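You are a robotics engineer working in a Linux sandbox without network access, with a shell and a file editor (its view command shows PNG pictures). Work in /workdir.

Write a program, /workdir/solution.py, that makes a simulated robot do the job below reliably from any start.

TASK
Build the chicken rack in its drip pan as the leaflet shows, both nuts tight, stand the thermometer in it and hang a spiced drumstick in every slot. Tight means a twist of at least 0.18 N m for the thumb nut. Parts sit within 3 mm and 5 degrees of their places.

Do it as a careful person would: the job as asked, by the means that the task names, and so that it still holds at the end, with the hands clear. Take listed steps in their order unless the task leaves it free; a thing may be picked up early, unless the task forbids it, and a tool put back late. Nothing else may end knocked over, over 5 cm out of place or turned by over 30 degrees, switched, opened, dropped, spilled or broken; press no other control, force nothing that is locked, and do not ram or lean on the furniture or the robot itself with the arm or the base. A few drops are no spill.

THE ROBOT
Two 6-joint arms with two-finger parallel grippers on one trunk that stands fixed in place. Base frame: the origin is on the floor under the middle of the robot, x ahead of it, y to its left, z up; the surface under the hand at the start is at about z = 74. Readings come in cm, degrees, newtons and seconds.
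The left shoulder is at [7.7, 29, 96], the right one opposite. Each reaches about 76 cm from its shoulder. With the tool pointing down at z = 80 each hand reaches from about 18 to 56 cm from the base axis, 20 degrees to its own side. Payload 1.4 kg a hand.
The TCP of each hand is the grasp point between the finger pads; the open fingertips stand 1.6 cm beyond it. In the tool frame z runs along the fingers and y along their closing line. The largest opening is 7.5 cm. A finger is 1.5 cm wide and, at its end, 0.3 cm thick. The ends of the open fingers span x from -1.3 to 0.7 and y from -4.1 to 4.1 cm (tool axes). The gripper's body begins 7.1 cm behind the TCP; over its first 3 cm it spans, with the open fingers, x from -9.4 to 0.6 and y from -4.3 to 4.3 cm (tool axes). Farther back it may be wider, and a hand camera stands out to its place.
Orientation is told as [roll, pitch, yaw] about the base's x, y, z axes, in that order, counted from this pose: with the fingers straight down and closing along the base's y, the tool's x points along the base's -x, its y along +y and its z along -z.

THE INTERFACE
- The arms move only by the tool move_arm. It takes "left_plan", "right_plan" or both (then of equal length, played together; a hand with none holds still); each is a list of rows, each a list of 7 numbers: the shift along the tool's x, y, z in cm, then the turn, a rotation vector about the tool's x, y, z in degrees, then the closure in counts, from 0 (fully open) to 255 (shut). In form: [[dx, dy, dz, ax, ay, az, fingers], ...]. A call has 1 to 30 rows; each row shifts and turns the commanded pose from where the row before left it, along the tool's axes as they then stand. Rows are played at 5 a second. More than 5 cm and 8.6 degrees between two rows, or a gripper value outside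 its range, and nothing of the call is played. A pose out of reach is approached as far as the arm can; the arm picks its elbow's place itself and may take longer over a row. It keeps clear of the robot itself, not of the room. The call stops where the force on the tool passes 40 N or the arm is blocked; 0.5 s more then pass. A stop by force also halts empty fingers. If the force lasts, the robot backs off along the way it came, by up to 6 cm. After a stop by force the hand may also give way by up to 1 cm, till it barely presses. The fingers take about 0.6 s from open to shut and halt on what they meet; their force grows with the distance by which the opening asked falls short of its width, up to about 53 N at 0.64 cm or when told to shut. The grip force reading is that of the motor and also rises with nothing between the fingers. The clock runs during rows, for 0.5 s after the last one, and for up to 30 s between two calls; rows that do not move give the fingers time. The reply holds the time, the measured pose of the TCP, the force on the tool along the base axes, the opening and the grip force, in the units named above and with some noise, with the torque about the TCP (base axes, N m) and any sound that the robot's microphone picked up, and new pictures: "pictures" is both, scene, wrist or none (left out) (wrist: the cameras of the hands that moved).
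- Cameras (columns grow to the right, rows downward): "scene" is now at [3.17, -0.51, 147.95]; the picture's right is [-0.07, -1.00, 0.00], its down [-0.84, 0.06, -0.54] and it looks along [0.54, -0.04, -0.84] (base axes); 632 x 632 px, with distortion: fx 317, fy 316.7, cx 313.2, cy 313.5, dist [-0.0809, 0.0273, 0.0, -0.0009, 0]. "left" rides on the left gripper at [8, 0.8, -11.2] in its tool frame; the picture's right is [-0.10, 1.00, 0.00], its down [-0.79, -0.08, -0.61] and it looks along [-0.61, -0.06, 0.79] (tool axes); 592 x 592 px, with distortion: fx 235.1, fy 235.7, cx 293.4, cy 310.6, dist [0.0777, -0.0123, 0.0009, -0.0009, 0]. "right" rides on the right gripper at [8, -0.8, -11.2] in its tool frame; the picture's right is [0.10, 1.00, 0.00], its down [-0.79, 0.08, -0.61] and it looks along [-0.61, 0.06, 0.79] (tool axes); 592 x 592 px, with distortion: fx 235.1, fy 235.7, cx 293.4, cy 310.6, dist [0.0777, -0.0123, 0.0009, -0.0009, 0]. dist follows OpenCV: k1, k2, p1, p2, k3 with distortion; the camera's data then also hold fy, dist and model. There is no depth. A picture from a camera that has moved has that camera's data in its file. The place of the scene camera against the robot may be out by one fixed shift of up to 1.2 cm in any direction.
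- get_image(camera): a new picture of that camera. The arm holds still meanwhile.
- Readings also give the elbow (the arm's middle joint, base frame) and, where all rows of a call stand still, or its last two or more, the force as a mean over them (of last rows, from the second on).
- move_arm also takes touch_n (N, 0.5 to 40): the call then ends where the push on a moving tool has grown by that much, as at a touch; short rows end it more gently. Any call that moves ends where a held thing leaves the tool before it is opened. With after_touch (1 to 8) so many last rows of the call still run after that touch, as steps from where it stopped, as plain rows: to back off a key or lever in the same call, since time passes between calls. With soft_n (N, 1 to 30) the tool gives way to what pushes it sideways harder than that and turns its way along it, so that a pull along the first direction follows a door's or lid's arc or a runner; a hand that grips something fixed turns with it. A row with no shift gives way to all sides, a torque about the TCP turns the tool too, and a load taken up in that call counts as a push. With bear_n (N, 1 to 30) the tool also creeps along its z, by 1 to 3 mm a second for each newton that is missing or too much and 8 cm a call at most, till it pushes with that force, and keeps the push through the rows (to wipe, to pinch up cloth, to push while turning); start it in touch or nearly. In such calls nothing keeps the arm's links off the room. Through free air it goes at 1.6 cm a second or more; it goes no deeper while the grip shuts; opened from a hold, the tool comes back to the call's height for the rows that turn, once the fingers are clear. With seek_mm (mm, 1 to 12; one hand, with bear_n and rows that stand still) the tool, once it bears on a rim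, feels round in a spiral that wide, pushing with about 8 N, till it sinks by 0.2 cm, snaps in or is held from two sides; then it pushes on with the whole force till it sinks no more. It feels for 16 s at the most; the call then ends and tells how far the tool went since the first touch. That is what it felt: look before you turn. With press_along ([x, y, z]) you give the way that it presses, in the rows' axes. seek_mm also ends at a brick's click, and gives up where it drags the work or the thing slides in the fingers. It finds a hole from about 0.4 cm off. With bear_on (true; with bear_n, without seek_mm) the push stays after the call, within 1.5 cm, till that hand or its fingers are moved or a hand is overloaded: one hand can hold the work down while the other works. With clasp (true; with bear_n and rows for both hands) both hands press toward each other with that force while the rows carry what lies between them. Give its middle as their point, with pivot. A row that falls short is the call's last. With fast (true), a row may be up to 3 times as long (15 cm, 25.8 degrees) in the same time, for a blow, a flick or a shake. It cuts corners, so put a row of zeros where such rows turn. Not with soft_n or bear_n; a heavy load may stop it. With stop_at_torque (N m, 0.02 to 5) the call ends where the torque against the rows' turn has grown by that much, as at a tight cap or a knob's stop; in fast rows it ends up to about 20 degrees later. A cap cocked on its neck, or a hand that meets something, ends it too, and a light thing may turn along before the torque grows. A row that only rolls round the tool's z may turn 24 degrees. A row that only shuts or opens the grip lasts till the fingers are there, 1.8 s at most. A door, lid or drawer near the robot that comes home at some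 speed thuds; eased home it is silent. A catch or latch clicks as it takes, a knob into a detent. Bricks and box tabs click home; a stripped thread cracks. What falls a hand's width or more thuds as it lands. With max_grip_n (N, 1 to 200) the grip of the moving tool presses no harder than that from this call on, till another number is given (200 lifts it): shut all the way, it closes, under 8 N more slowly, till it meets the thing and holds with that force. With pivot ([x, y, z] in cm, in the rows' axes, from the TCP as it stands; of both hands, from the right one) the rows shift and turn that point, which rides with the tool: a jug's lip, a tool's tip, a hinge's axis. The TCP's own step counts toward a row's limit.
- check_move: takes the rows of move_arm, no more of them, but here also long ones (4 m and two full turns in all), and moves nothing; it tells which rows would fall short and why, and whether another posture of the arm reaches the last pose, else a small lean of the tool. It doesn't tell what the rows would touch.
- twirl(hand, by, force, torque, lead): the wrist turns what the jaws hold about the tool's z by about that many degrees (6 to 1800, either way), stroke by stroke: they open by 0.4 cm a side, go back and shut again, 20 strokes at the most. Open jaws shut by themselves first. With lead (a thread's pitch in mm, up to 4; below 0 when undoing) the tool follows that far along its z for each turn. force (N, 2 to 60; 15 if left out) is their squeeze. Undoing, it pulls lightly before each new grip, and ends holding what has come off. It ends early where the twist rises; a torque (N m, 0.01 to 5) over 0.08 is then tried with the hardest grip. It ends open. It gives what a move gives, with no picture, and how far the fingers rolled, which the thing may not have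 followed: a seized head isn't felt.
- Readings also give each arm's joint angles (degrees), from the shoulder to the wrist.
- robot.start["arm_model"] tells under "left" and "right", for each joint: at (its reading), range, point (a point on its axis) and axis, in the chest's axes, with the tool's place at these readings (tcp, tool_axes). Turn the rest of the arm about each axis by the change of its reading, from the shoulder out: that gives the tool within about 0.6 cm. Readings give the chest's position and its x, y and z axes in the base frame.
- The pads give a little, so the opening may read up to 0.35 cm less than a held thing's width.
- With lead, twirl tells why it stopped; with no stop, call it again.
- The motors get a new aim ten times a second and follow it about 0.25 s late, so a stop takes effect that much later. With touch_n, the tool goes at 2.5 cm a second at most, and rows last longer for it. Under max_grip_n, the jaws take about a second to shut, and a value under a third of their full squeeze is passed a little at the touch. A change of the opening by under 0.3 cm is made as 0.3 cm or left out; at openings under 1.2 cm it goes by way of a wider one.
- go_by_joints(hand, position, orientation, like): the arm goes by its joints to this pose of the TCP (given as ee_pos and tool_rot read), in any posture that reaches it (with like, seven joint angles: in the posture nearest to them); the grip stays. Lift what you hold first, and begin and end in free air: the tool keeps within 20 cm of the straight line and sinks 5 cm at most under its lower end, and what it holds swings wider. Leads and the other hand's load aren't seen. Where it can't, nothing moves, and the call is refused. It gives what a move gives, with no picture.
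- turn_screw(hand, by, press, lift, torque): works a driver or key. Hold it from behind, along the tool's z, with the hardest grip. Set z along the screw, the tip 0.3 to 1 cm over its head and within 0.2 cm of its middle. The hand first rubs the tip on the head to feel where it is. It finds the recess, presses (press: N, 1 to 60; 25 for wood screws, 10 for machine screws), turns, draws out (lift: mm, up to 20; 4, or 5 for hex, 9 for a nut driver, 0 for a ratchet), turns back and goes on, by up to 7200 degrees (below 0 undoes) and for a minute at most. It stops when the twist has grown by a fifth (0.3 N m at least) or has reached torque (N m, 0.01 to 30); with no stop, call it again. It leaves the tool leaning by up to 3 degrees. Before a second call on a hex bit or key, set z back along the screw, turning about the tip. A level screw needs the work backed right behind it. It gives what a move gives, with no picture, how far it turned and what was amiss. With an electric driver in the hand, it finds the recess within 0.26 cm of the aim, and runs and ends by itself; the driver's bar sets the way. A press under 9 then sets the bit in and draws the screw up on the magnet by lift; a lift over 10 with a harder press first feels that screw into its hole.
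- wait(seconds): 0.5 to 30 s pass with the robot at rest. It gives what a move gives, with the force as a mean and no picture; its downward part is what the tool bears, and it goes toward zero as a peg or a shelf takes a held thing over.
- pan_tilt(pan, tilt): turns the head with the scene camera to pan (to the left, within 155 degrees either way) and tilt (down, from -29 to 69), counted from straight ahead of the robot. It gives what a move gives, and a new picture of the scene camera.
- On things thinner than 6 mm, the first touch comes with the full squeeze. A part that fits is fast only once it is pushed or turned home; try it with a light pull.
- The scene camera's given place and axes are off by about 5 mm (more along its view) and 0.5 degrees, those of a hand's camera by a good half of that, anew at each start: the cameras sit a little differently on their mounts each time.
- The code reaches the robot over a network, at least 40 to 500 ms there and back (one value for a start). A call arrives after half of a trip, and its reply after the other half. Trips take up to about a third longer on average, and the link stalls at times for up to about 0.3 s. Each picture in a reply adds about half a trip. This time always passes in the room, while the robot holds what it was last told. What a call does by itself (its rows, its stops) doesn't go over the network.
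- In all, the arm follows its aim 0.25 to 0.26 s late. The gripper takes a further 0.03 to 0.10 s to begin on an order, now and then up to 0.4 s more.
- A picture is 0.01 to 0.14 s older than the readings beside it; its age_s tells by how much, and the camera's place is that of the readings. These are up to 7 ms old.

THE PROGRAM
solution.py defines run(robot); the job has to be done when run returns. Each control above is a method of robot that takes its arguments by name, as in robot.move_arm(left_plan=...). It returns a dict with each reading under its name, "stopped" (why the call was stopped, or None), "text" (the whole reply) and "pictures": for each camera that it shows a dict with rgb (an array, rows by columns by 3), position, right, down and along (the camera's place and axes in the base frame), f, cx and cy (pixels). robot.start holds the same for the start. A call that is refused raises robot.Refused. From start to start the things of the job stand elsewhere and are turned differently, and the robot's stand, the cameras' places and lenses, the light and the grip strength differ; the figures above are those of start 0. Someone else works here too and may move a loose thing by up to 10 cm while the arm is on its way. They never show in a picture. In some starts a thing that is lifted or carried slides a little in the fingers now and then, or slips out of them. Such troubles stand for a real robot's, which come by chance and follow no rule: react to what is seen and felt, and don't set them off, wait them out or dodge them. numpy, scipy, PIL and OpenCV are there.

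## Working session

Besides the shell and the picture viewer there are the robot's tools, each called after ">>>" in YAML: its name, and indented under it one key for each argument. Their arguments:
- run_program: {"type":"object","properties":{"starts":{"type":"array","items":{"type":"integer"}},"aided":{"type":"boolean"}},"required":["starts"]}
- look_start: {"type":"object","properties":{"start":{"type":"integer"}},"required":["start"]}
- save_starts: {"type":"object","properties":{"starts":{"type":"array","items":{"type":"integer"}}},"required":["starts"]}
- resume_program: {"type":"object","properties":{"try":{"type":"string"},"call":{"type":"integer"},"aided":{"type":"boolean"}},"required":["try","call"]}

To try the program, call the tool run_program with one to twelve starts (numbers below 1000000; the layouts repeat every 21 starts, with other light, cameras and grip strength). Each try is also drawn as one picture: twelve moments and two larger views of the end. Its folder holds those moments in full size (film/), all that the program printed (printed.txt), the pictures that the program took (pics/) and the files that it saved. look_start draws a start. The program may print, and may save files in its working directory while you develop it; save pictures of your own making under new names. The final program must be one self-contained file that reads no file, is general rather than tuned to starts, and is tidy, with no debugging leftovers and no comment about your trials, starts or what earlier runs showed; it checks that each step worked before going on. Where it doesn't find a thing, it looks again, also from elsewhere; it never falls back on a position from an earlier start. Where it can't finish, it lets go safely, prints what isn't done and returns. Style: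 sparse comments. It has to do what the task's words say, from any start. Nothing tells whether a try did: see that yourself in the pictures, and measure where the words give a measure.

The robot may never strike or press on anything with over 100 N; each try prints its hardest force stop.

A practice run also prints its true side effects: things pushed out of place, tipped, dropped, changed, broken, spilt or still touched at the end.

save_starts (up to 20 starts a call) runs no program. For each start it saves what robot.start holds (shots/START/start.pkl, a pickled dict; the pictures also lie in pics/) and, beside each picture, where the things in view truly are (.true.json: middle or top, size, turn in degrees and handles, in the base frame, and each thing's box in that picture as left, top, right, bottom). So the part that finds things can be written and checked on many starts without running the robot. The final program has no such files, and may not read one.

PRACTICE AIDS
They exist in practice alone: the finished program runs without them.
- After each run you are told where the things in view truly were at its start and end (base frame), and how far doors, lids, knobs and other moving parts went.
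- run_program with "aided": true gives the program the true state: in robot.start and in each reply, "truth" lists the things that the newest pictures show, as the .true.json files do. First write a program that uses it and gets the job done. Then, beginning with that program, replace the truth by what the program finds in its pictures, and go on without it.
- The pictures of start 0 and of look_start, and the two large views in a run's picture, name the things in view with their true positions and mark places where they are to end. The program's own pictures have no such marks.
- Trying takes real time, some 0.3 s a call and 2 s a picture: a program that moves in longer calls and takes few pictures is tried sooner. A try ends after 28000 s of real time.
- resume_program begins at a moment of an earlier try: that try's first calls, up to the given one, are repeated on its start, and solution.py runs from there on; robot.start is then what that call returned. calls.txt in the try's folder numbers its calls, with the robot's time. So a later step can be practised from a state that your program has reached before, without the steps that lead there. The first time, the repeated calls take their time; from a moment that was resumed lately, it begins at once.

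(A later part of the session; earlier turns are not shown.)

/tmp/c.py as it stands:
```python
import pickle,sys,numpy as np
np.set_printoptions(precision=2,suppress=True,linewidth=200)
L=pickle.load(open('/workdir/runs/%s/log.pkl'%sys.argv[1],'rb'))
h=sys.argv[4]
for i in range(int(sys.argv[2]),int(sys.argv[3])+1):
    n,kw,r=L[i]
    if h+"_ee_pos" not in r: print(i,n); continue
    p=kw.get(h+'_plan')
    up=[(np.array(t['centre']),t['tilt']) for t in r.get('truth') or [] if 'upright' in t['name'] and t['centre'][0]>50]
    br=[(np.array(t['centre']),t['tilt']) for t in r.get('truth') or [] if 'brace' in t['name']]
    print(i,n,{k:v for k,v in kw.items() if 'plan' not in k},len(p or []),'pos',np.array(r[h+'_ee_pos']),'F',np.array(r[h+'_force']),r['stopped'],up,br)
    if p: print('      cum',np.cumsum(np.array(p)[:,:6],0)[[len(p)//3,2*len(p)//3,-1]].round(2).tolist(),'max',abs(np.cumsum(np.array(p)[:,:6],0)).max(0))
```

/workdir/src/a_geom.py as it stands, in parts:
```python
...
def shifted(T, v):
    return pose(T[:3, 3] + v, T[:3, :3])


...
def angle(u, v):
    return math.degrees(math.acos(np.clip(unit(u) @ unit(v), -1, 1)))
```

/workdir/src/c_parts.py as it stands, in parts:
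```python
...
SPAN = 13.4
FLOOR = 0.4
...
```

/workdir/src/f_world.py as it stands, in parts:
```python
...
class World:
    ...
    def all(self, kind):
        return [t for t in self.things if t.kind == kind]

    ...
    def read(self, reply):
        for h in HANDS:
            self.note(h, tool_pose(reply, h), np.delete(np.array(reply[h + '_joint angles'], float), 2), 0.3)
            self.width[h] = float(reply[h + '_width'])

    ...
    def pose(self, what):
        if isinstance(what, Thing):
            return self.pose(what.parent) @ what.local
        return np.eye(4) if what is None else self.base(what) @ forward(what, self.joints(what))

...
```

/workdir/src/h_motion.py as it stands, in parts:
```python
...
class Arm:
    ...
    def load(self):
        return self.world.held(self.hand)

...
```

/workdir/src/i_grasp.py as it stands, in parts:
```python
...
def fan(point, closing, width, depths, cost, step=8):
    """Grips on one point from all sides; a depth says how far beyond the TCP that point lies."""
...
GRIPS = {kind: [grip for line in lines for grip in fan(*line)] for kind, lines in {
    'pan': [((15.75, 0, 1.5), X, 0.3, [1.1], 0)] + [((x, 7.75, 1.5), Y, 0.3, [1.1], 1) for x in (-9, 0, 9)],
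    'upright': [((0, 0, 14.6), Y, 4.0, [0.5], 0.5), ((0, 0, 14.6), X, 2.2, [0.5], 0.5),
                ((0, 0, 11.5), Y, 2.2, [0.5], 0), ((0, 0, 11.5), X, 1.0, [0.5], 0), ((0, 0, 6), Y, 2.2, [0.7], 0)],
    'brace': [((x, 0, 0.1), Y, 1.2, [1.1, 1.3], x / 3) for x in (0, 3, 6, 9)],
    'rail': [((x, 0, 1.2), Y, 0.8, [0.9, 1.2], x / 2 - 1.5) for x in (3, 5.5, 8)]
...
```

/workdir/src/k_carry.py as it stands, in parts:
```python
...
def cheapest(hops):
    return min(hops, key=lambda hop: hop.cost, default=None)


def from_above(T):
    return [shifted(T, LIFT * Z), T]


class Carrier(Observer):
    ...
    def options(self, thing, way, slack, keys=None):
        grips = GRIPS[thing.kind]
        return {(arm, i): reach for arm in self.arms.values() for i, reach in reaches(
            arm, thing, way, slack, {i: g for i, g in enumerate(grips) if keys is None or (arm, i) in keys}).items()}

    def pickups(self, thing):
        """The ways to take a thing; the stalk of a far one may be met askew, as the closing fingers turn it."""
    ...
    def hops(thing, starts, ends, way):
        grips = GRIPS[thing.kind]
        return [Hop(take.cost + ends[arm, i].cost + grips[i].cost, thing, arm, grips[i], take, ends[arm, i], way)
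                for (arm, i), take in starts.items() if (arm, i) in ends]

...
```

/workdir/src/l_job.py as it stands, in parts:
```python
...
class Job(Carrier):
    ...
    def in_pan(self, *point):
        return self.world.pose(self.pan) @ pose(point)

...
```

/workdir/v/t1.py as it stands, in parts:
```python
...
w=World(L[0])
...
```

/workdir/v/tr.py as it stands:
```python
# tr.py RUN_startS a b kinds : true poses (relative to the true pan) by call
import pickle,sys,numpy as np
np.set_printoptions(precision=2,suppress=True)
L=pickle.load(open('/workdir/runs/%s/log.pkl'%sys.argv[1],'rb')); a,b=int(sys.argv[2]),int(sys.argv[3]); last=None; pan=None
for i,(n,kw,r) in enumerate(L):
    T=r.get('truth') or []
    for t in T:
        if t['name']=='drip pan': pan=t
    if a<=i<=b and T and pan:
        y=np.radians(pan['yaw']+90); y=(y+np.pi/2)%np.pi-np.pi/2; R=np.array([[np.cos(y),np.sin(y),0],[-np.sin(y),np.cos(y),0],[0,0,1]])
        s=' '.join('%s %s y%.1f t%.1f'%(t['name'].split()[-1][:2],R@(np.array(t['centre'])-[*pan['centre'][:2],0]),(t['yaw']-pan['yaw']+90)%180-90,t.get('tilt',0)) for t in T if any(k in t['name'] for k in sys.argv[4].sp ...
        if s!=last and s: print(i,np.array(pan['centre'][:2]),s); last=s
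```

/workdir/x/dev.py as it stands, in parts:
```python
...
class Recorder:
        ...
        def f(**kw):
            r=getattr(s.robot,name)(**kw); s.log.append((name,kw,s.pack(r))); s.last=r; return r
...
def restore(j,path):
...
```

```bash
cd /workdir && v/py v/show.py 047_start88 480 30:upright0,0,0,14:90 30:right:110 34:right:110 179:right:110 182:right:110 182 2>&1 | tail -3; v/py /tmp/c.py 047_start88 31 38 right | grep -v cum | cut -c1-150;  v/py /tmp/c.py 047_start88 180 184 right | cut -c1-170; grep -h "PLAN upright" runs/04[56]_start88/dbg.txt
```

```text
31 move_arm {} 9 pos [ 30.43 -47.2   89.73] F [0.3 0.2 0.1] None [] [(array([34.9, 41.1, 74.6]), 0)]
32 move_arm {'max_grip_n': 200} 1 pos [ 30.42 -47.22  89.72] F [-0.2  0.2 -0.4] None [] [(array([34.9, 41.1, 74.6]), 0)]
33 move_arm {} 9 pos [ 30.35 -47.06  93.25] F [-0.2 -0.1 -3.4] None [] [(array([34.9, 41.1, 74.6]), 0)]
34 get_image
35 move_arm {} 13 pos [ 43.22 -38.18 106.91] F [-1.2 -0.6 -2.9] None [] [(array([34.9, 41.1, 74.6]), 0)]
36 move_arm {} 21 pos [ 44.71  -3.29 102.16] F [-2.6 -1.4 -3.6] None [] [(array([34.9, 41.1, 74.6]), 0)]
37 move_arm {} 6 pos [49.3  -1.88 94.56] F [-0.6 -1.4  0.3] stopped in row 6 (right hand): the held thing left the tool; the commanded pose is now the
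38 move_arm {} 2 pos [49.3  -1.82 94.66] F [-0.5  1.1  0. ] None [] [(array([34.9, 41.1, 74.6]), 0)]
180 move_arm {'max_grip_n': 200} 1 pos [ 22.1  -45.91  89.55] F [-1.2  0.5  4.1] None [] [(array([34.9, 41.1, 74.6]), 0)]
      cum [[0.0, 0.0, 0.0, 0.0, 0.0, 0.0], [0.0, 0.0, 0.0, 0.0, 0.0, 0.0], [0.0, 0.0, 0.0, 0.0, 0.0, 0.0]] max [0. 0. 0. 0. 0. 0.]
181 move_arm {} 9 pos [ 22.24 -45.71  93.08] F [-0.1 -0.8 -2.3] None [] [(array([34.9, 41.1, 74.6]), 0)]
      cum [[-2.1, -0.76, -2.76, 1.65, -1.96, -0.76], [-2.83, -0.82, -4.21, 1.71, -1.86, -0.71], [-2.89, -0.83, -4.33, 1.71, -1.85, -0.71]] max [2.89 0.83 4.33 1.73 2.03 1
182 get_image
183 move_arm {} 18 pos [ 28.63 -44.42  95.4 ] F [-1.2  0.5 -0.6] stopped in row 8 (right hand): the held thing left the tool; the commanded pose is now the measured one [
      cum [[-6.07, 1.11, 1.35, -2.88, 3.03, 0.53], [-16.05, 6.42, 3.53, -4.42, 4.3, 0.26], [-19.4, 9.68, 4.51, -4.83, 4.28, 0.18]] max [19.4   9.68  4.51  4.83  4.32  0.6
184 move_arm {} 2 pos [ 28.52 -44.41  95.38] F [ 0.3 -0.3  0. ] None [] [(array([34.9, 41.1, 74.6]), 0)]
      cum [[0.0, 0.0, 0.0, 0.0, 0.0, 0.0], [0.0, 0.0, 0.0, 0.0, 0.0, 0.0], [0.0, 0.0, 0.0, 0.0, 0.0, 0.0]] max [0. 0. 0. 0. 0. 0.]
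  21 PLAN upright 1s right w 4.0 5.6 at [ 30. -46.  89.] q [-38.  -5. 132.  32.  80. -23.] to [49. -4. 89.] q [34. 40. 70. 48. 99. 23.] cost 0.5 0.6 1.6
  62 PLAN upright 0s right w 2.2 3.8 at [ 23. -45.  81.] q [-28.  29. 122.  51. 103. -31.] to [23. -8. 81.] q [ 43.  38. 103.  60.  76.  31.] cost 0.5 0.7 1.1
  22 PLAN upright 0s right w 4.0 5.6 at [ 30. -46.  89.] q [-38.  -5. 131.  33.  80. -23.] to [49. -4. 89.] q [34. 41. 69. 48. 99. 23.] cost 0.5 0.6 1.6
  53 PLAN upright 0s right w 2.2 3.8 at [ 23. -45.  81.] q [-28.  29. 122.  51. 103. -31.] to [23. -8. 81.] q [ 43.  38. 103.  60.  76.  30.] cost 0.5 0.7 1.1
```

View /workdir/v/a.png

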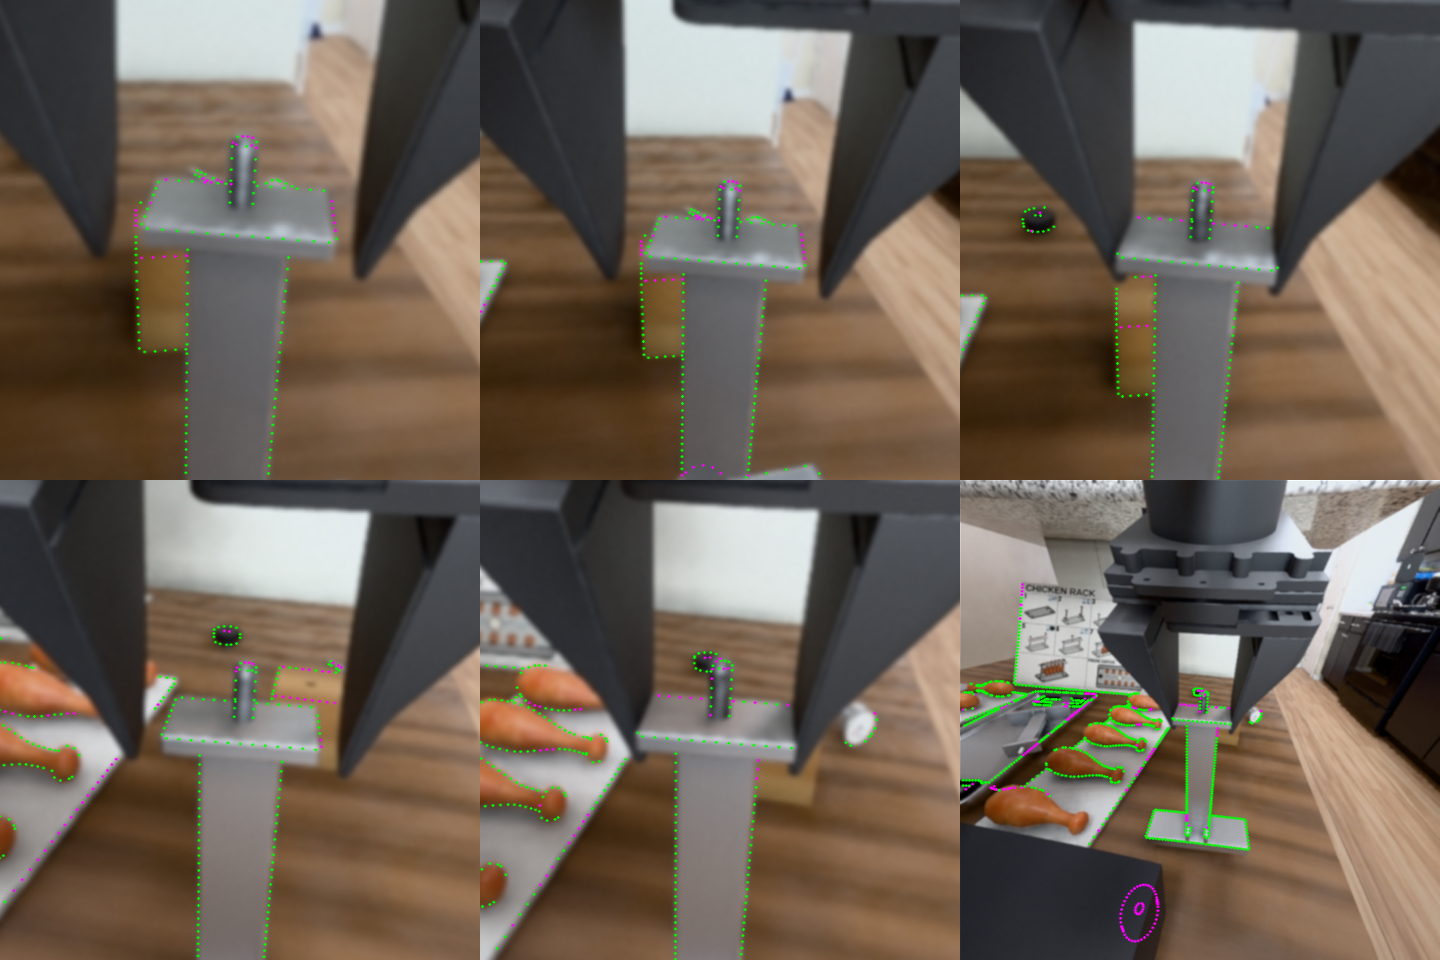

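```bash
cd /workdir && for r in 045_start107 045_start153; do v/lg $r 20 75 200 | grep -E "PLAN|jaws|TROUBLE|find|STEP"; python v/tr.py $r 25 40 upright | sed 's/  */ /g'; done; v/lg 047_start88 560 600 200 | grep -E "PLAN|DETOUR|jaws|TROUBLE|STEP"; python v/tr.py 047_start88 575 595 upright | sed 's/  */ /g'; sed -n 75,125p src/i_grasp.py
```

```text
 25 find block 4s 0.53(49,-41) 0.12(54,24) 0.11(22,-13)
 25 find thermometer 7s 0.80(44,-35) 0.31(46,-29) 0.31(86,-26)
 25 find nut 2s 0.78(62,-31) 0.60(26,-50) 0.32(39,12) 0.24(47,-27)
 25 STEP the far upright 63.7 39.2
 25 PLAN upright 1s right w 4.0 5.6 at [36. -46. 89.] q [-33. 7. 118. 38. 73. -43.] to [51. -6. 89.] q [30. 44. 64. 51. 102. 30.] cost 0.5 0.6 1.5
 34 jaws (0, 200) 3.96 59.0
 35 TROUBLE stopped in row 7 (right hand): the held thing left the tool; the commanded pose is now the measured one ['fit_upright2398', 'bring2173', 'shift1584', 'glide1579', 'follow1558', 'play1512',
 52 find upright 27s 0.58(36,-46) 0.31(34,-37) 0.23(35,-41) 0.16(32,-39)
 56 STEP the far upright 157.7 39.2
 56 PLAN upright 0s right w 4.0 5.6 at [36. -46. 89.] q [-40. 0. 130. 22. 61. -44.] to [51. -6. 89.] q [33. 32. 90. 25. 112. 28.] cost 0.9 0.6 2.0
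 66 jaws (0, 200) 3.96 58.4
25 [38.6 -5.4] up [ -9.95 -33.17 82.2 ] y15.0 t0.0 up [ -0.78 -40.75 82.2 ] y14.0 t0.0
35 [38.6 -5.4] up [ -9.95 -33.17 82.2 ] y15.0 t0.0 up [ -0.68 -40.75 82.2 ] y14.0 t0.0
 23 find block 3s 0.58(55,-41) 0.09(51,-40) 0.06(58,-11)
 23 find thermometer 7s 0.53(58,-52) 0.28(53,-54) 0.26(92,-50)
 23 find nut 4s 0.79(74,-32) 0.51(26,-15) 0.26(46,13) 0.24(24,-8)
 23 STEP the far upright 66.7 40.4
 23 PLAN upright 1s right w 4.0 5.6 at [42. -38. 89.] q [-22. 4. 132. 6. 59. -33.] to [57. 0. 89.] q [35. 47. 68. 20. 110. 19.] cost 0.6 0.7 1.8
 32 jaws (0, 200) 3.96 52.5
 33 TROUBLE stopped in row 7 (right hand): the held thing left the tool; the commanded pose is now the measured one ['fit_upright2398', 'bring2173', 'shift1584', 'glide1579', 'follow1558', 'play1512',
 49 find upright 25s 0.67(42,-38) 0.34(39,-32) 0.31(42,-43) 0.25(41,-37)
 54 STEP the far upright 163.3 40.4
 54 PLAN upright 0s right w 4.0 5.6 at [42. -38. 89.] q [-22. 4. 132. 5. 60. -31.] to [57. 0. 89.] q [35. 48. 68. 20. 109. 19.] cost 1.7 0.7 2.9
 65 jaws (0, 200) 3.96 52.3
25 [43.4 -1.7] up [-15.31 -39.25 82.2 ] y-4.0 t0.0 up [ -6.96 -35.88 82.2 ] y14.0 t0.0
33 [43.4 -1.7] up [-15.31 -39.25 82.2 ] y-4.0 t0.0 up [ -6.96 -35.88 82.2 ] y12.0 t0.0
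 560 jaws (0, 200) 2.16 59.4
 573 PLAN upright 0s right w 4.0 5.6 at [34. -46. 89.] q [-13. 13. 118. 54. 138. 95.] to [49. -4. 89.] q [38. 25. 105. 7. 110. 21.] cost 0.7 0.7 1.9
 585 jaws (0, 200) 3.97 59.0
 589 TROUBLE stopped in row 9 (right hand): the held thing left the tool; the commanded pose is now the measured one ['fit_upright2406', 'bring2189', 'travel1568', 'follow1559', 'play1513', 'call1488'
575 [36.2 -5.3] up [-28.87 -34. 74.5 ] y-68.0 t123.0 up [ -8.75 -39.92 82.2 ] y65.0 t0.0
586 [36.2 -5.3] up [-28.87 -34. 74.5 ] y-68.0 t123.0 up [ -8.65 -39.94 85.6 ] y65.0 t0.0
588 [36.2 -5.3] up [-28.87 -34. 74.5 ] y-68.0 t123.0 up [-18.39 -41.33 93.8 ] y64.0 t1.0
589 [36.2 -5.3] up [-28.87 -34. 74.5 ] y-68.0 t123.0 up [ -7.14 -25.9 75.7 ] y87.0 t88.0
                if k < 3:
                    M = inv(T) @ stations[rows, k]
                    P = balls[:, :3] @ M[:, :3, :3].transpose(0, 2, 1) + M[:, None, :3, 3]
                    own = thing.shape.distance(P.reshape(-1, 3), np.tile(balls[:, 3] + 1, len(rows)))
                    own = (own.reshape(len(rows), -1) - balls[:, 3]).min(1)
                    free = np.minimum(free, np.maximum(own, 5 * own - 2.2))
                room = np.minimum(room, free)
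                rows, room = rows[room > 0.5], room[room > 0.5]
        costs = strain(Q[rows]).max(1, initial=0) + 0.8 / room + 4 * across[rows, 2] ** 2 + 0.5 * (1 - back[rows, 2])
        for row, cost in zip(rows, costs + arm.wariness(Q[rows, 0])):
            i, k = which[row]
            if names[i] not in best or cost < best[names[i]].cost - 0.02:
                best[names[i]] = Reach(cost, turns[k], away[row], width + slack)
    return best


def sweep(arm, nut, centre, grip, elbow=0):
    """The widest range of headings, high to low, through which the arm can turn a nut with that grip."""
    headings = np.arange(0, 360, 4)
    Q = arm.solve(np.array([pose(centre, R) for R in Rz(headings)]) @ grip)
    free, clear = (spare(Q) > [3, 3, 7, 3, 12, 5]).all(1) & (Q[:, 2] > elbow), np.ones(len(Q), bool)
    if free.any():
        clear[free] = arm.clearance(Q[free], 4.2, [nut], apart=0, enough=1) > 0.45
    free &= clear & np.roll(clear, 1) & np.roll(clear, -1)
    steps, i = max((np.roll(free, -i).argmin() - 1, i) for i in range(len(free)))
    return headings[i] + 4 * steps, headings[i]


def room_for(world, thing, T):
    """The least room between a thing in that pose and what else stands on the ground."""
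    P, r = apply(T, thing.shape.balls[:, :3]), thing.shape.balls[:, 3]
    below = ('table', 'board') if (P[:, 2] - r).min() > TABLE + 0.6 else ('table',)
    others = [t for t in world.things if t.known and thing not in (t, t.parent) and t.kind not in below]
    return min((t.shape.distance(apply(inv(world.pose(t)), P), r + 5) - r).min() for t in others)


def resting_places(world, thing, rests):
    """Free places on the table, or for food on a board, in random order."""
    rng, balls = world.rng, thing.shape.balls
    for k in range(9000):
        T = pose((rng.uniform(23, 58), rng.uniform(-55, 50), TABLE), Rz(rng.uniform(0, 360))) @ rests[k % len(rests)]
        P = apply(T, balls[:, :3])
        feet = (P[P[:, 2] - balls[:, 3] < TABLE + 0.4, None] + 1.3 * circle(6)).reshape(-1, 3)
        height = BOARD if thing.kind == 'drumstick' and k < 7000 else 0
        if on_table(world, np.r_[P, feet], 3).all() and (ground(world, feet) == TABLE + height).all():
            if room_for(world, thing, shifted(T, height * Z)) > 2.2:
                yield shifted(T, height * Z)
```

```bash
cd /workdir; ls v; sed -n '/def gripper_shape/,/^def /p' src/c_parts.py; cat v/fake.py | head -40
```

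```text
a.png
a0.png
br.py
br2.py
br3.py
br4.py
cal.pkl
ck.py
crops.py
dr.py
end38.py
fake.py
fin.py
hung.pkl
hung.py
hyst.py
lay.py
leaf.py
lg
lib.py
m0.png
m1.png
m_fing.py
m_grip.py
m_grip2.py
m_pan.py
m_rail.py
m_room.py
m_up.py
m_up2.py
meas.py
mkworlds.py
mont.py
old_shape.py
ps.py
push.py
py
show.py
sum.py
t1.py
t10.py
t11.py
t12.py
t13.py
t14.py
t15.py
t16.py
t17.py
t18.py
t19.py
t2.py
t20.py
t21.py
t22.py
t23.py
t24.py
t25.py
t26.py
t27.py
t28.py
t3.py
t30.py
t31.py
t32.py
t33.py
t34.py
t35.py
t36.py
t37.py
t4.py
t40.py
t41.py
t42.py
t43.py
t44.py
t45.py
t46.py
t47.py
t48.py
t5.py
t50.py
t51.py
t52.py
t53.py
t54.py
t6.py
t7.py
t8.py
t9.py
tr.py
up.pkl
w0.pkl
w1.pkl
# kinematic stand-in for the robot, to catch coding errors
import sys,pickle,importlib.util,numpy as np,time,glob
from scipy.spatial.transform import Rotation as Rot
import os; os.makedirs('/tmp/fake',exist_ok=True); os.chdir('/tmp/fake')
sp=importlib.util.spec_from_file_location('s','/workdir/solution.py'); S=importlib.util.module_from_spec(sp); sys.modules['s']=S; sp.loader.exec_module(S)
class Fake:
    class Refused(Exception): pass
    def __init__(s,start):
        s.start=start; s.r=dict(start); w=S.World(start); s.T=dict(w.told); s.C=dict(w.told); s.mount=w.mount; s.n=0; s.rows=0; s.k=0; s.r['time']=0
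    def move_arm(s,**kw):
        s.n+=1; stop=None
        for h in S.HANDS:
            for row in kw.get(h+'_plan',[]):
                assert max(S.norm(row[:3])/5,S.norm(row[3:6])/8.6)<=(3 if kw.get('fast') else 1); s.rows+=1
                s.C[h]=s.C[h]@S.twist(np.array(row[:6])); s.T[h]=s.C[h]; s.r[h+'_width']=7.5*(1-row[6]/255) if row[6]<255 else S.HOP.grip.width if hasattr(S,'HOP') else 2.7
            T=s.T[h]; s.r[h+'_ee_pos']=T[:3,3]; s.r[h+'_tool_rot']=Rot.from_matrix(T[:3,:3]@S.DOWN).as_euler('xyz',degrees=True); s.r[h+'_joint angles']=np.insert(S.inverse(h,T),2,0)
        for h in S.HANDS: s.r[h+'_ft_torque']=[0,0,max(0,S.JOB.turned-2150)*.01 if hasattr(S,'JOB') else 0]
        if np.random.rand()<BAD: stop='random stop'
        s.r['time']=round(s.n*.8+s.rows*.2)
        return {**s.r,'pictures':{},'stopped':stop,'text':'time'}
    def go_by_joints(s,**k): return {**s.r,'pictures':{},'stopped':None,'text':'time'}
    def pan_tilt(s,**k): return s.get_image('scene')
    def get_image(s,camera):
        p=dict(s.start['pictures'][camera])
        if camera!='scene': C=s.T[camera]@s.mount[camera]; p.update(position=C[:3,3],right=C[:3,0],down=C[:3,1],along=C[:3,2])
        return {'pictures':{camera:p}}
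if __name__=='__main__':
    BAD=float(sys.argv[2]) if len(sys.argv)>2 else 0
    f=Fake(pickle.load(open('/workdir/shots/%s/start.pkl'%sys.argv[1],'rb'))); t=time.time()
    S.World.match=S.World.see=lambda w,v,*a,**k:{t:np.array([9.,9.]) for t in w.things}
    take=S.Carrier.take; fo=S.Arm.follow; S.force_torque=lambda *a:np.zeros(6)
    def fo2(a,*x,**k): a.drag[:]=0; fo(a,*x,**k)
    S.Arm.follow=fo2
    def take2(s,hop,*a,**k): S.HOP=hop; S.JOB=s; return take(s,hop,*a,**k)
    S.Carrier.take=take2; S.Job.feel_stud=lambda *a:0
    D=pickle.load(open(sorted(glob.glob(f'/workdir/runs/026_start{sys.argv[1]}/ck*.pkl'))[0],'rb'))['things']
    S.find=lambda w,V,thing,*a,**k:[(1,w.pose(thing))] if a[2:] else [(1,d['local']) for d in D if d['kind']==thing.kind]
    S.run(f); print(f.n,f.rows,time.time()-t)
```

```bash
cd /workdir && sed -n '/^def gripper/,/^[a-zA-Z]/p' src/*.py | head -40; cat > v/up1.py <<'E'
exec(open('/workdir/v/lib.py').read())
os.chdir('/tmp'); exec(open('/workdir/x/dev.py').read())
from multiprocessing import Pool
class R: Refused=Exception; start=pickle.load(open('/workdir/shots/0/start.pkl','rb'))
FAM={'plateY.5':((0,0,14.6),Y,4.0,[0.5],0),'plateY-.5':((0,0,14.6),Y,4.0,[-.5],0),'plateY-1.2':((0,0,14.6),Y,4.0,[-1.2],0),'plateX':((0,0,14.6),X,2.2,[0.5],0),
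 'post13Y':((0,0,12.8),Y,2.2,[0.5],0),'post11Y':((0,0,11.5),Y,2.2,[0.5],0),'post11X':((0,0,11.5),X,1.0,[0.5],0),'post9Y':((0,0,9),Y,2.2,[0.5],0),'post6Y':((0,0,6),Y,2.2,[0.7],0)}
def one(a):
    path,end=a; j=Job(R()); restore(j,path); w=j.world; out=[]
    T=w.pose(j.pan)
    if T[0,3]>47: j.pan.local=shifted(j.pan.local,(46.2-T[0,3])*X)
    for name,line in FAM.items():
        GRIPS['upright']=list(fan(*line)); way=from_above(j.in_pan(end*SPAN,0,FLOOR))
        things=[t for t in w.all('upright') if not t.done and t.known]
        ends=j.options(things[0],way,1.0); hops=[h for t in things for h in j.hops(t,j.pickups(t),ends,way)]
        h=cheapest(hops); out.append('%4.1f/%2d'%(h.cost,angle(h.grip.pose[:3,2],-Z)) if h else '  -%s   '%('e' if not ends else 'p'))
    return '%s %2d x%.0f '%(path.split('/')[-2],end,w.pose(j.pan)[0,3])+' '.join(out)
seen={}; jobs=[]
for d in sorted(glob.glob('/workdir/runs/0[34][4-9]_*')+glob.glob('/workdir/runs/033_*'))[::-1]:
    s=int(d.split('start')[1])%21; c=sorted(glob.glob(d+'/ck*.pkl'),key=lambda f:int(f.split('ck')[-1][:-4]))
    if s in seen or len(c)<3 or int(c[2].split('ck')[-1][:-4])>150: continue
    seen[s]=1; jobs+=[(c[0],1),(c[1],-1)]
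print(len(seen),list(FAM))
for l in Pool(8).map(one,sorted(jobs,key=lambda a:-a[1])): print(l)
E
nproc; time v/py v/up1.py
```

```text
def gripper_shape(width):
    s = Shape(0.25)
    for a in (1, -1):
        def at(x, y, z):
            return np.array([x, a * (y + width / 2), z])
        s.edge(at(0.567, 0.277, TIP), at(0.615, 0.736, -1.12), a * Y, X, DARK, FACE)
        s.edge(at(0.615, 0.736, -1.12), at(0.648, 2.32, -5), a * Y, X, DARK, FACE)
        s.edge(at(-0.6, -0.03, TIP), at(-5.23, 0.22, -3.72), -a * Y, X, DARK, FACE)
        s.edge(at(0.567, -0.03, TIP), at(0.567, 0.277, TIP), Z, X, DARK, FACE)
        s.solid([at(x, y, TIP) for x in (-0.6, 0.57) for y in (0, 0.28)]
                + [at(x, y, -6) for x in (-7.4, 0.65) for y in (0.3, 2.8)])
        for x, y, z, r in [(0.35, 0.15, 1.35, 0.25), (-0.45, 0.15, 1.35, 0.25), (0.3, 0.25, 0.5, 0.3),
                           (-1.2, 0.25, 0.5, 0.3), (0.25, 0.35, -0.5, 0.35), (-2, 0.35, -0.5, 0.4),
                           (0.1, 0.6, -1.7, 0.5), (-3, 0.6, -1.8, 0.55), (-1.4, 0.6, -1.8, 0.55),
                           (-0.2, 1, -3.2, 0.8), (-4, 1, -3.3, 0.9), (-0.6, 1.5, -5.2, 1.3), (-3, 1.5, -5.2, 1.3),
                           (-5.6, 1.5, -5.2, 1.3), (-8, 1.4, -6.8, 1.4)]:
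            s.beads(at(x, y, z), at(x, y, z), 1, r - 0.35 * (z > -2))
    half = max(4.3, width / 2 + 2.8)
    s.block(-9.4, 0.65, -half, half, -7.2, -5.4)
    s.block(-9.4, 0.4, -4.5, 4.5, -8.7, -7.1)
    s.solid([p + [-4.4, 0, z] for p in 3.1 * circle(10) for z in (-8.5, -20)])
    for x in (-1, -4.4, -7.8):
        s.beads((x, -3, -7.3), (x, 3, -7.3), 3, 1.7)
    s.beads((-4.4, 0, -11), (-4.4, 0, -17), 3, 3.3)
    s.beads((0, 0, -12.1), (6, 0, -12.1), 4, 1.1)
    s.beads((8.7, 0, -12.1), (8.7, 0, -12.1), 1, 2.2)
    return s


ARM_RADII = np.array([4, 4, 4, 4.5, 6.5, 7.5, 6.5, 5.5, 4.5, 4.3, 4, 3.5])
2
21 ['plateY.5', 'plateY-.5', 'plateY-1.2', 'plateX', 'post13Y', 'post11Y', 'post11X', 'post9Y', 'post6Y']
047_start186  1 x37  1.1/32  1.1/32  1.1/32  1.2/40   -e      -p      -e      -e      -e   
047_start174  1 x44  1.3/48  1.3/48  1.5/48  8.7/80   -e      -p      -e      -e      -e   
047_start171  1 x45  1.1/32  1.1/32  1.1/32  1.3/48   -e      -p     2.3/64   -e      -e   
047_start170  1 x39  1.0/24  1.0/24  1.0/24  1.2/40   -e      -p     6.4/64   -e      -e   
047_start163  1 x41  1.2/32  1.2/32  1.2/32  1.4/48   -e      -p     2.8/64   -e      -e   
047_start157  1 x46  1.3/48  1.3/48  1.4/48  7.5/80   -e      -p      -e      -e      -e   
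047_start114  1 x46  1.4/48  1.3/48  1.4/48   -p      -e      -p      -p      -e      -e   
046_start88  1 x36  1.1/24  1.2/24  1.6/24  1.4/56   -e      -p     2.1/64   -e      -e   
046_start168  1 x46  1.3/48  1.6/48  2.0/48  3.6/72   -e      -p     4.0/64   -e      -e   
039_start167  1 x46  1.2/40  1.3/48  1.4/48  3.5/56   -e      -p     3.4/64   -e      -e   
039_start161  1 x42  4.8/40  4.2/40  4.4/40  2.3/72   -e      -p      -e      -e      -e   
039_start158  1 x46  1.4/48  1.5/48  1.8/48  3.1/80   -e      -p     6.2/64   -e      -e   
039_start152  1 x46  1.3/48  1.3/48  1.4/48  4.0/56   -e      -p     5.0/64   -e      -e   
037_start106  1 x46  1.5/40  1.5/48  1.7/48  3.6/56   -e      -p     4.0/64   -e      -e   
036_start99  1 x44  2.2/40  2.4/48  2.5/48  4.3/56   -e      -p     4.6/64   -e      -e   
036_start97  1 x46  1.6/40  1.8/40  2.0/40  3.5/56   -e      -p     4.4/64   -e      -e   
036_start92  1 x42  2.1/40  2.1/40  2.2/40  2.2/48   -e      -p     4.4/64   -e      -e   
036_start91  1 x41  1.7/40  1.6/40  1.7/40  2.0/56   -e      -p     2.1/64   -e      -e   
036_start103  1 x39  1.1/32  1.1/32  1.1/32  1.4/48   -e      -p     2.7/64   -e      -e   
036_start101  1 x46  1.3/48  1.5/48  1.7/48  5.9/80   -e      -p     7.6/72   -e      -e   
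035_start75  1 x38  2.5/32  2.2/32  1.9/32  1.9/56   -e      -p      -e      -e      -e   
047_start186 -1 x37  0.9/ 0  0.9/ 0  0.9/ 0  0.9/ 0   -e      -e      -e     4.7/32  1.1/24
047_start174 -1 x43  0.9/ 0  0.9/ 0  0.9/ 0  0.9/ 0   -e      -e      -e      -e      -e   
047_start171 -1 x45  0.9/ 0  0.9/ 0  0.9/ 0  0.9/ 0   -e      -e      -e      -e      -p   
047_start170 -1 x39  0.9/ 0  0.9/ 0  0.9/ 0  0.9/ 0   -e      -e      -e     2.8/32  1.1/24
047_start163 -1 x41  0.9/ 0  0.9/ 0  0.9/ 0  0.9/ 0   -e      -e      -e      -e     1.1/24
047_start157 -1 x46  1.5/32  1.5/32  1.2/32  1.4/56   -e      -e      -e      -p      -p   
047_start114 -1 x46  1.0/16  1.0/16  1.0/16  1.0/24   -e      -e      -e      -e      -e   
046_start88 -1 x36  0.9/ 0  0.9/ 0  0.9/ 8  1.0/ 0   -e      -e      -e     2.8/32  1.1/24
046_start168 -1 x44  0.9/ 0  0.9/ 0  0.9/ 0  0.9/ 0   -e      -e      -e      -e     5.1/24
039_start167 -1 x44  0.9/ 0  0.9/ 0  0.9/ 0  0.9/ 0   -e      -e      -e      -e     5.5/24
039_start161 -1 x42  0.9/ 0  0.9/ 0  0.9/ 0  0.9/ 0   -e      -e      -e      -e     3.4/24
039_start158 -1 x44  0.9/ 8  0.9/ 0  0.9/ 0  0.9/ 8   -e      -e      -e      -e      -e   
039_start152 -1 x44  0.9/ 0  0.9/ 0  0.9/ 0  0.9/ 0   -e      -e      -e      -e     2.4/24
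037_start106 -1 x44  0.9/ 0  0.9/ 0  0.9/ 0  0.9/ 0   -e      -e      -e      -e      -p   
036_start99 -1 x44  0.9/ 0  0.9/ 0  0.9/ 0  0.9/ 0   -e      -e      -e      -e      -e   
036_start97 -1 x44  0.9/ 0  0.9/ 0  0.9/ 0  0.9/ 0   -e      -e      -e      -e     1.9/24
036_start92 -1 x42  0.9/ 0  0.9/ 0  0.9/ 8  0.9/ 0   -e      -e      -e      -e     1.6/24
036_start91 -1 x41  0.9/ 0  0.9/ 0  0.9/ 0  0.9/ 0   -e      -e      -e      -e      -p   
036_start103 -1 x39  0.9/ 0  0.9/ 0  0.9/ 0  0.9/ 0   -e      -e      -e      -e     1.2/24
036_start101 -1 x44  0.9/ 0  0.9/ 0  0.9/ 0  0.9/ 0   -e      -e      -e      -e      -p   
035_start75 -1 x38  0.9/ 0  0.9/ 0  0.9/ 0  0.9/ 0   -e      -e      -e      -e     1.1/24
real	0m8.895s
user	0m16.955s
sys	0m0.144s
```

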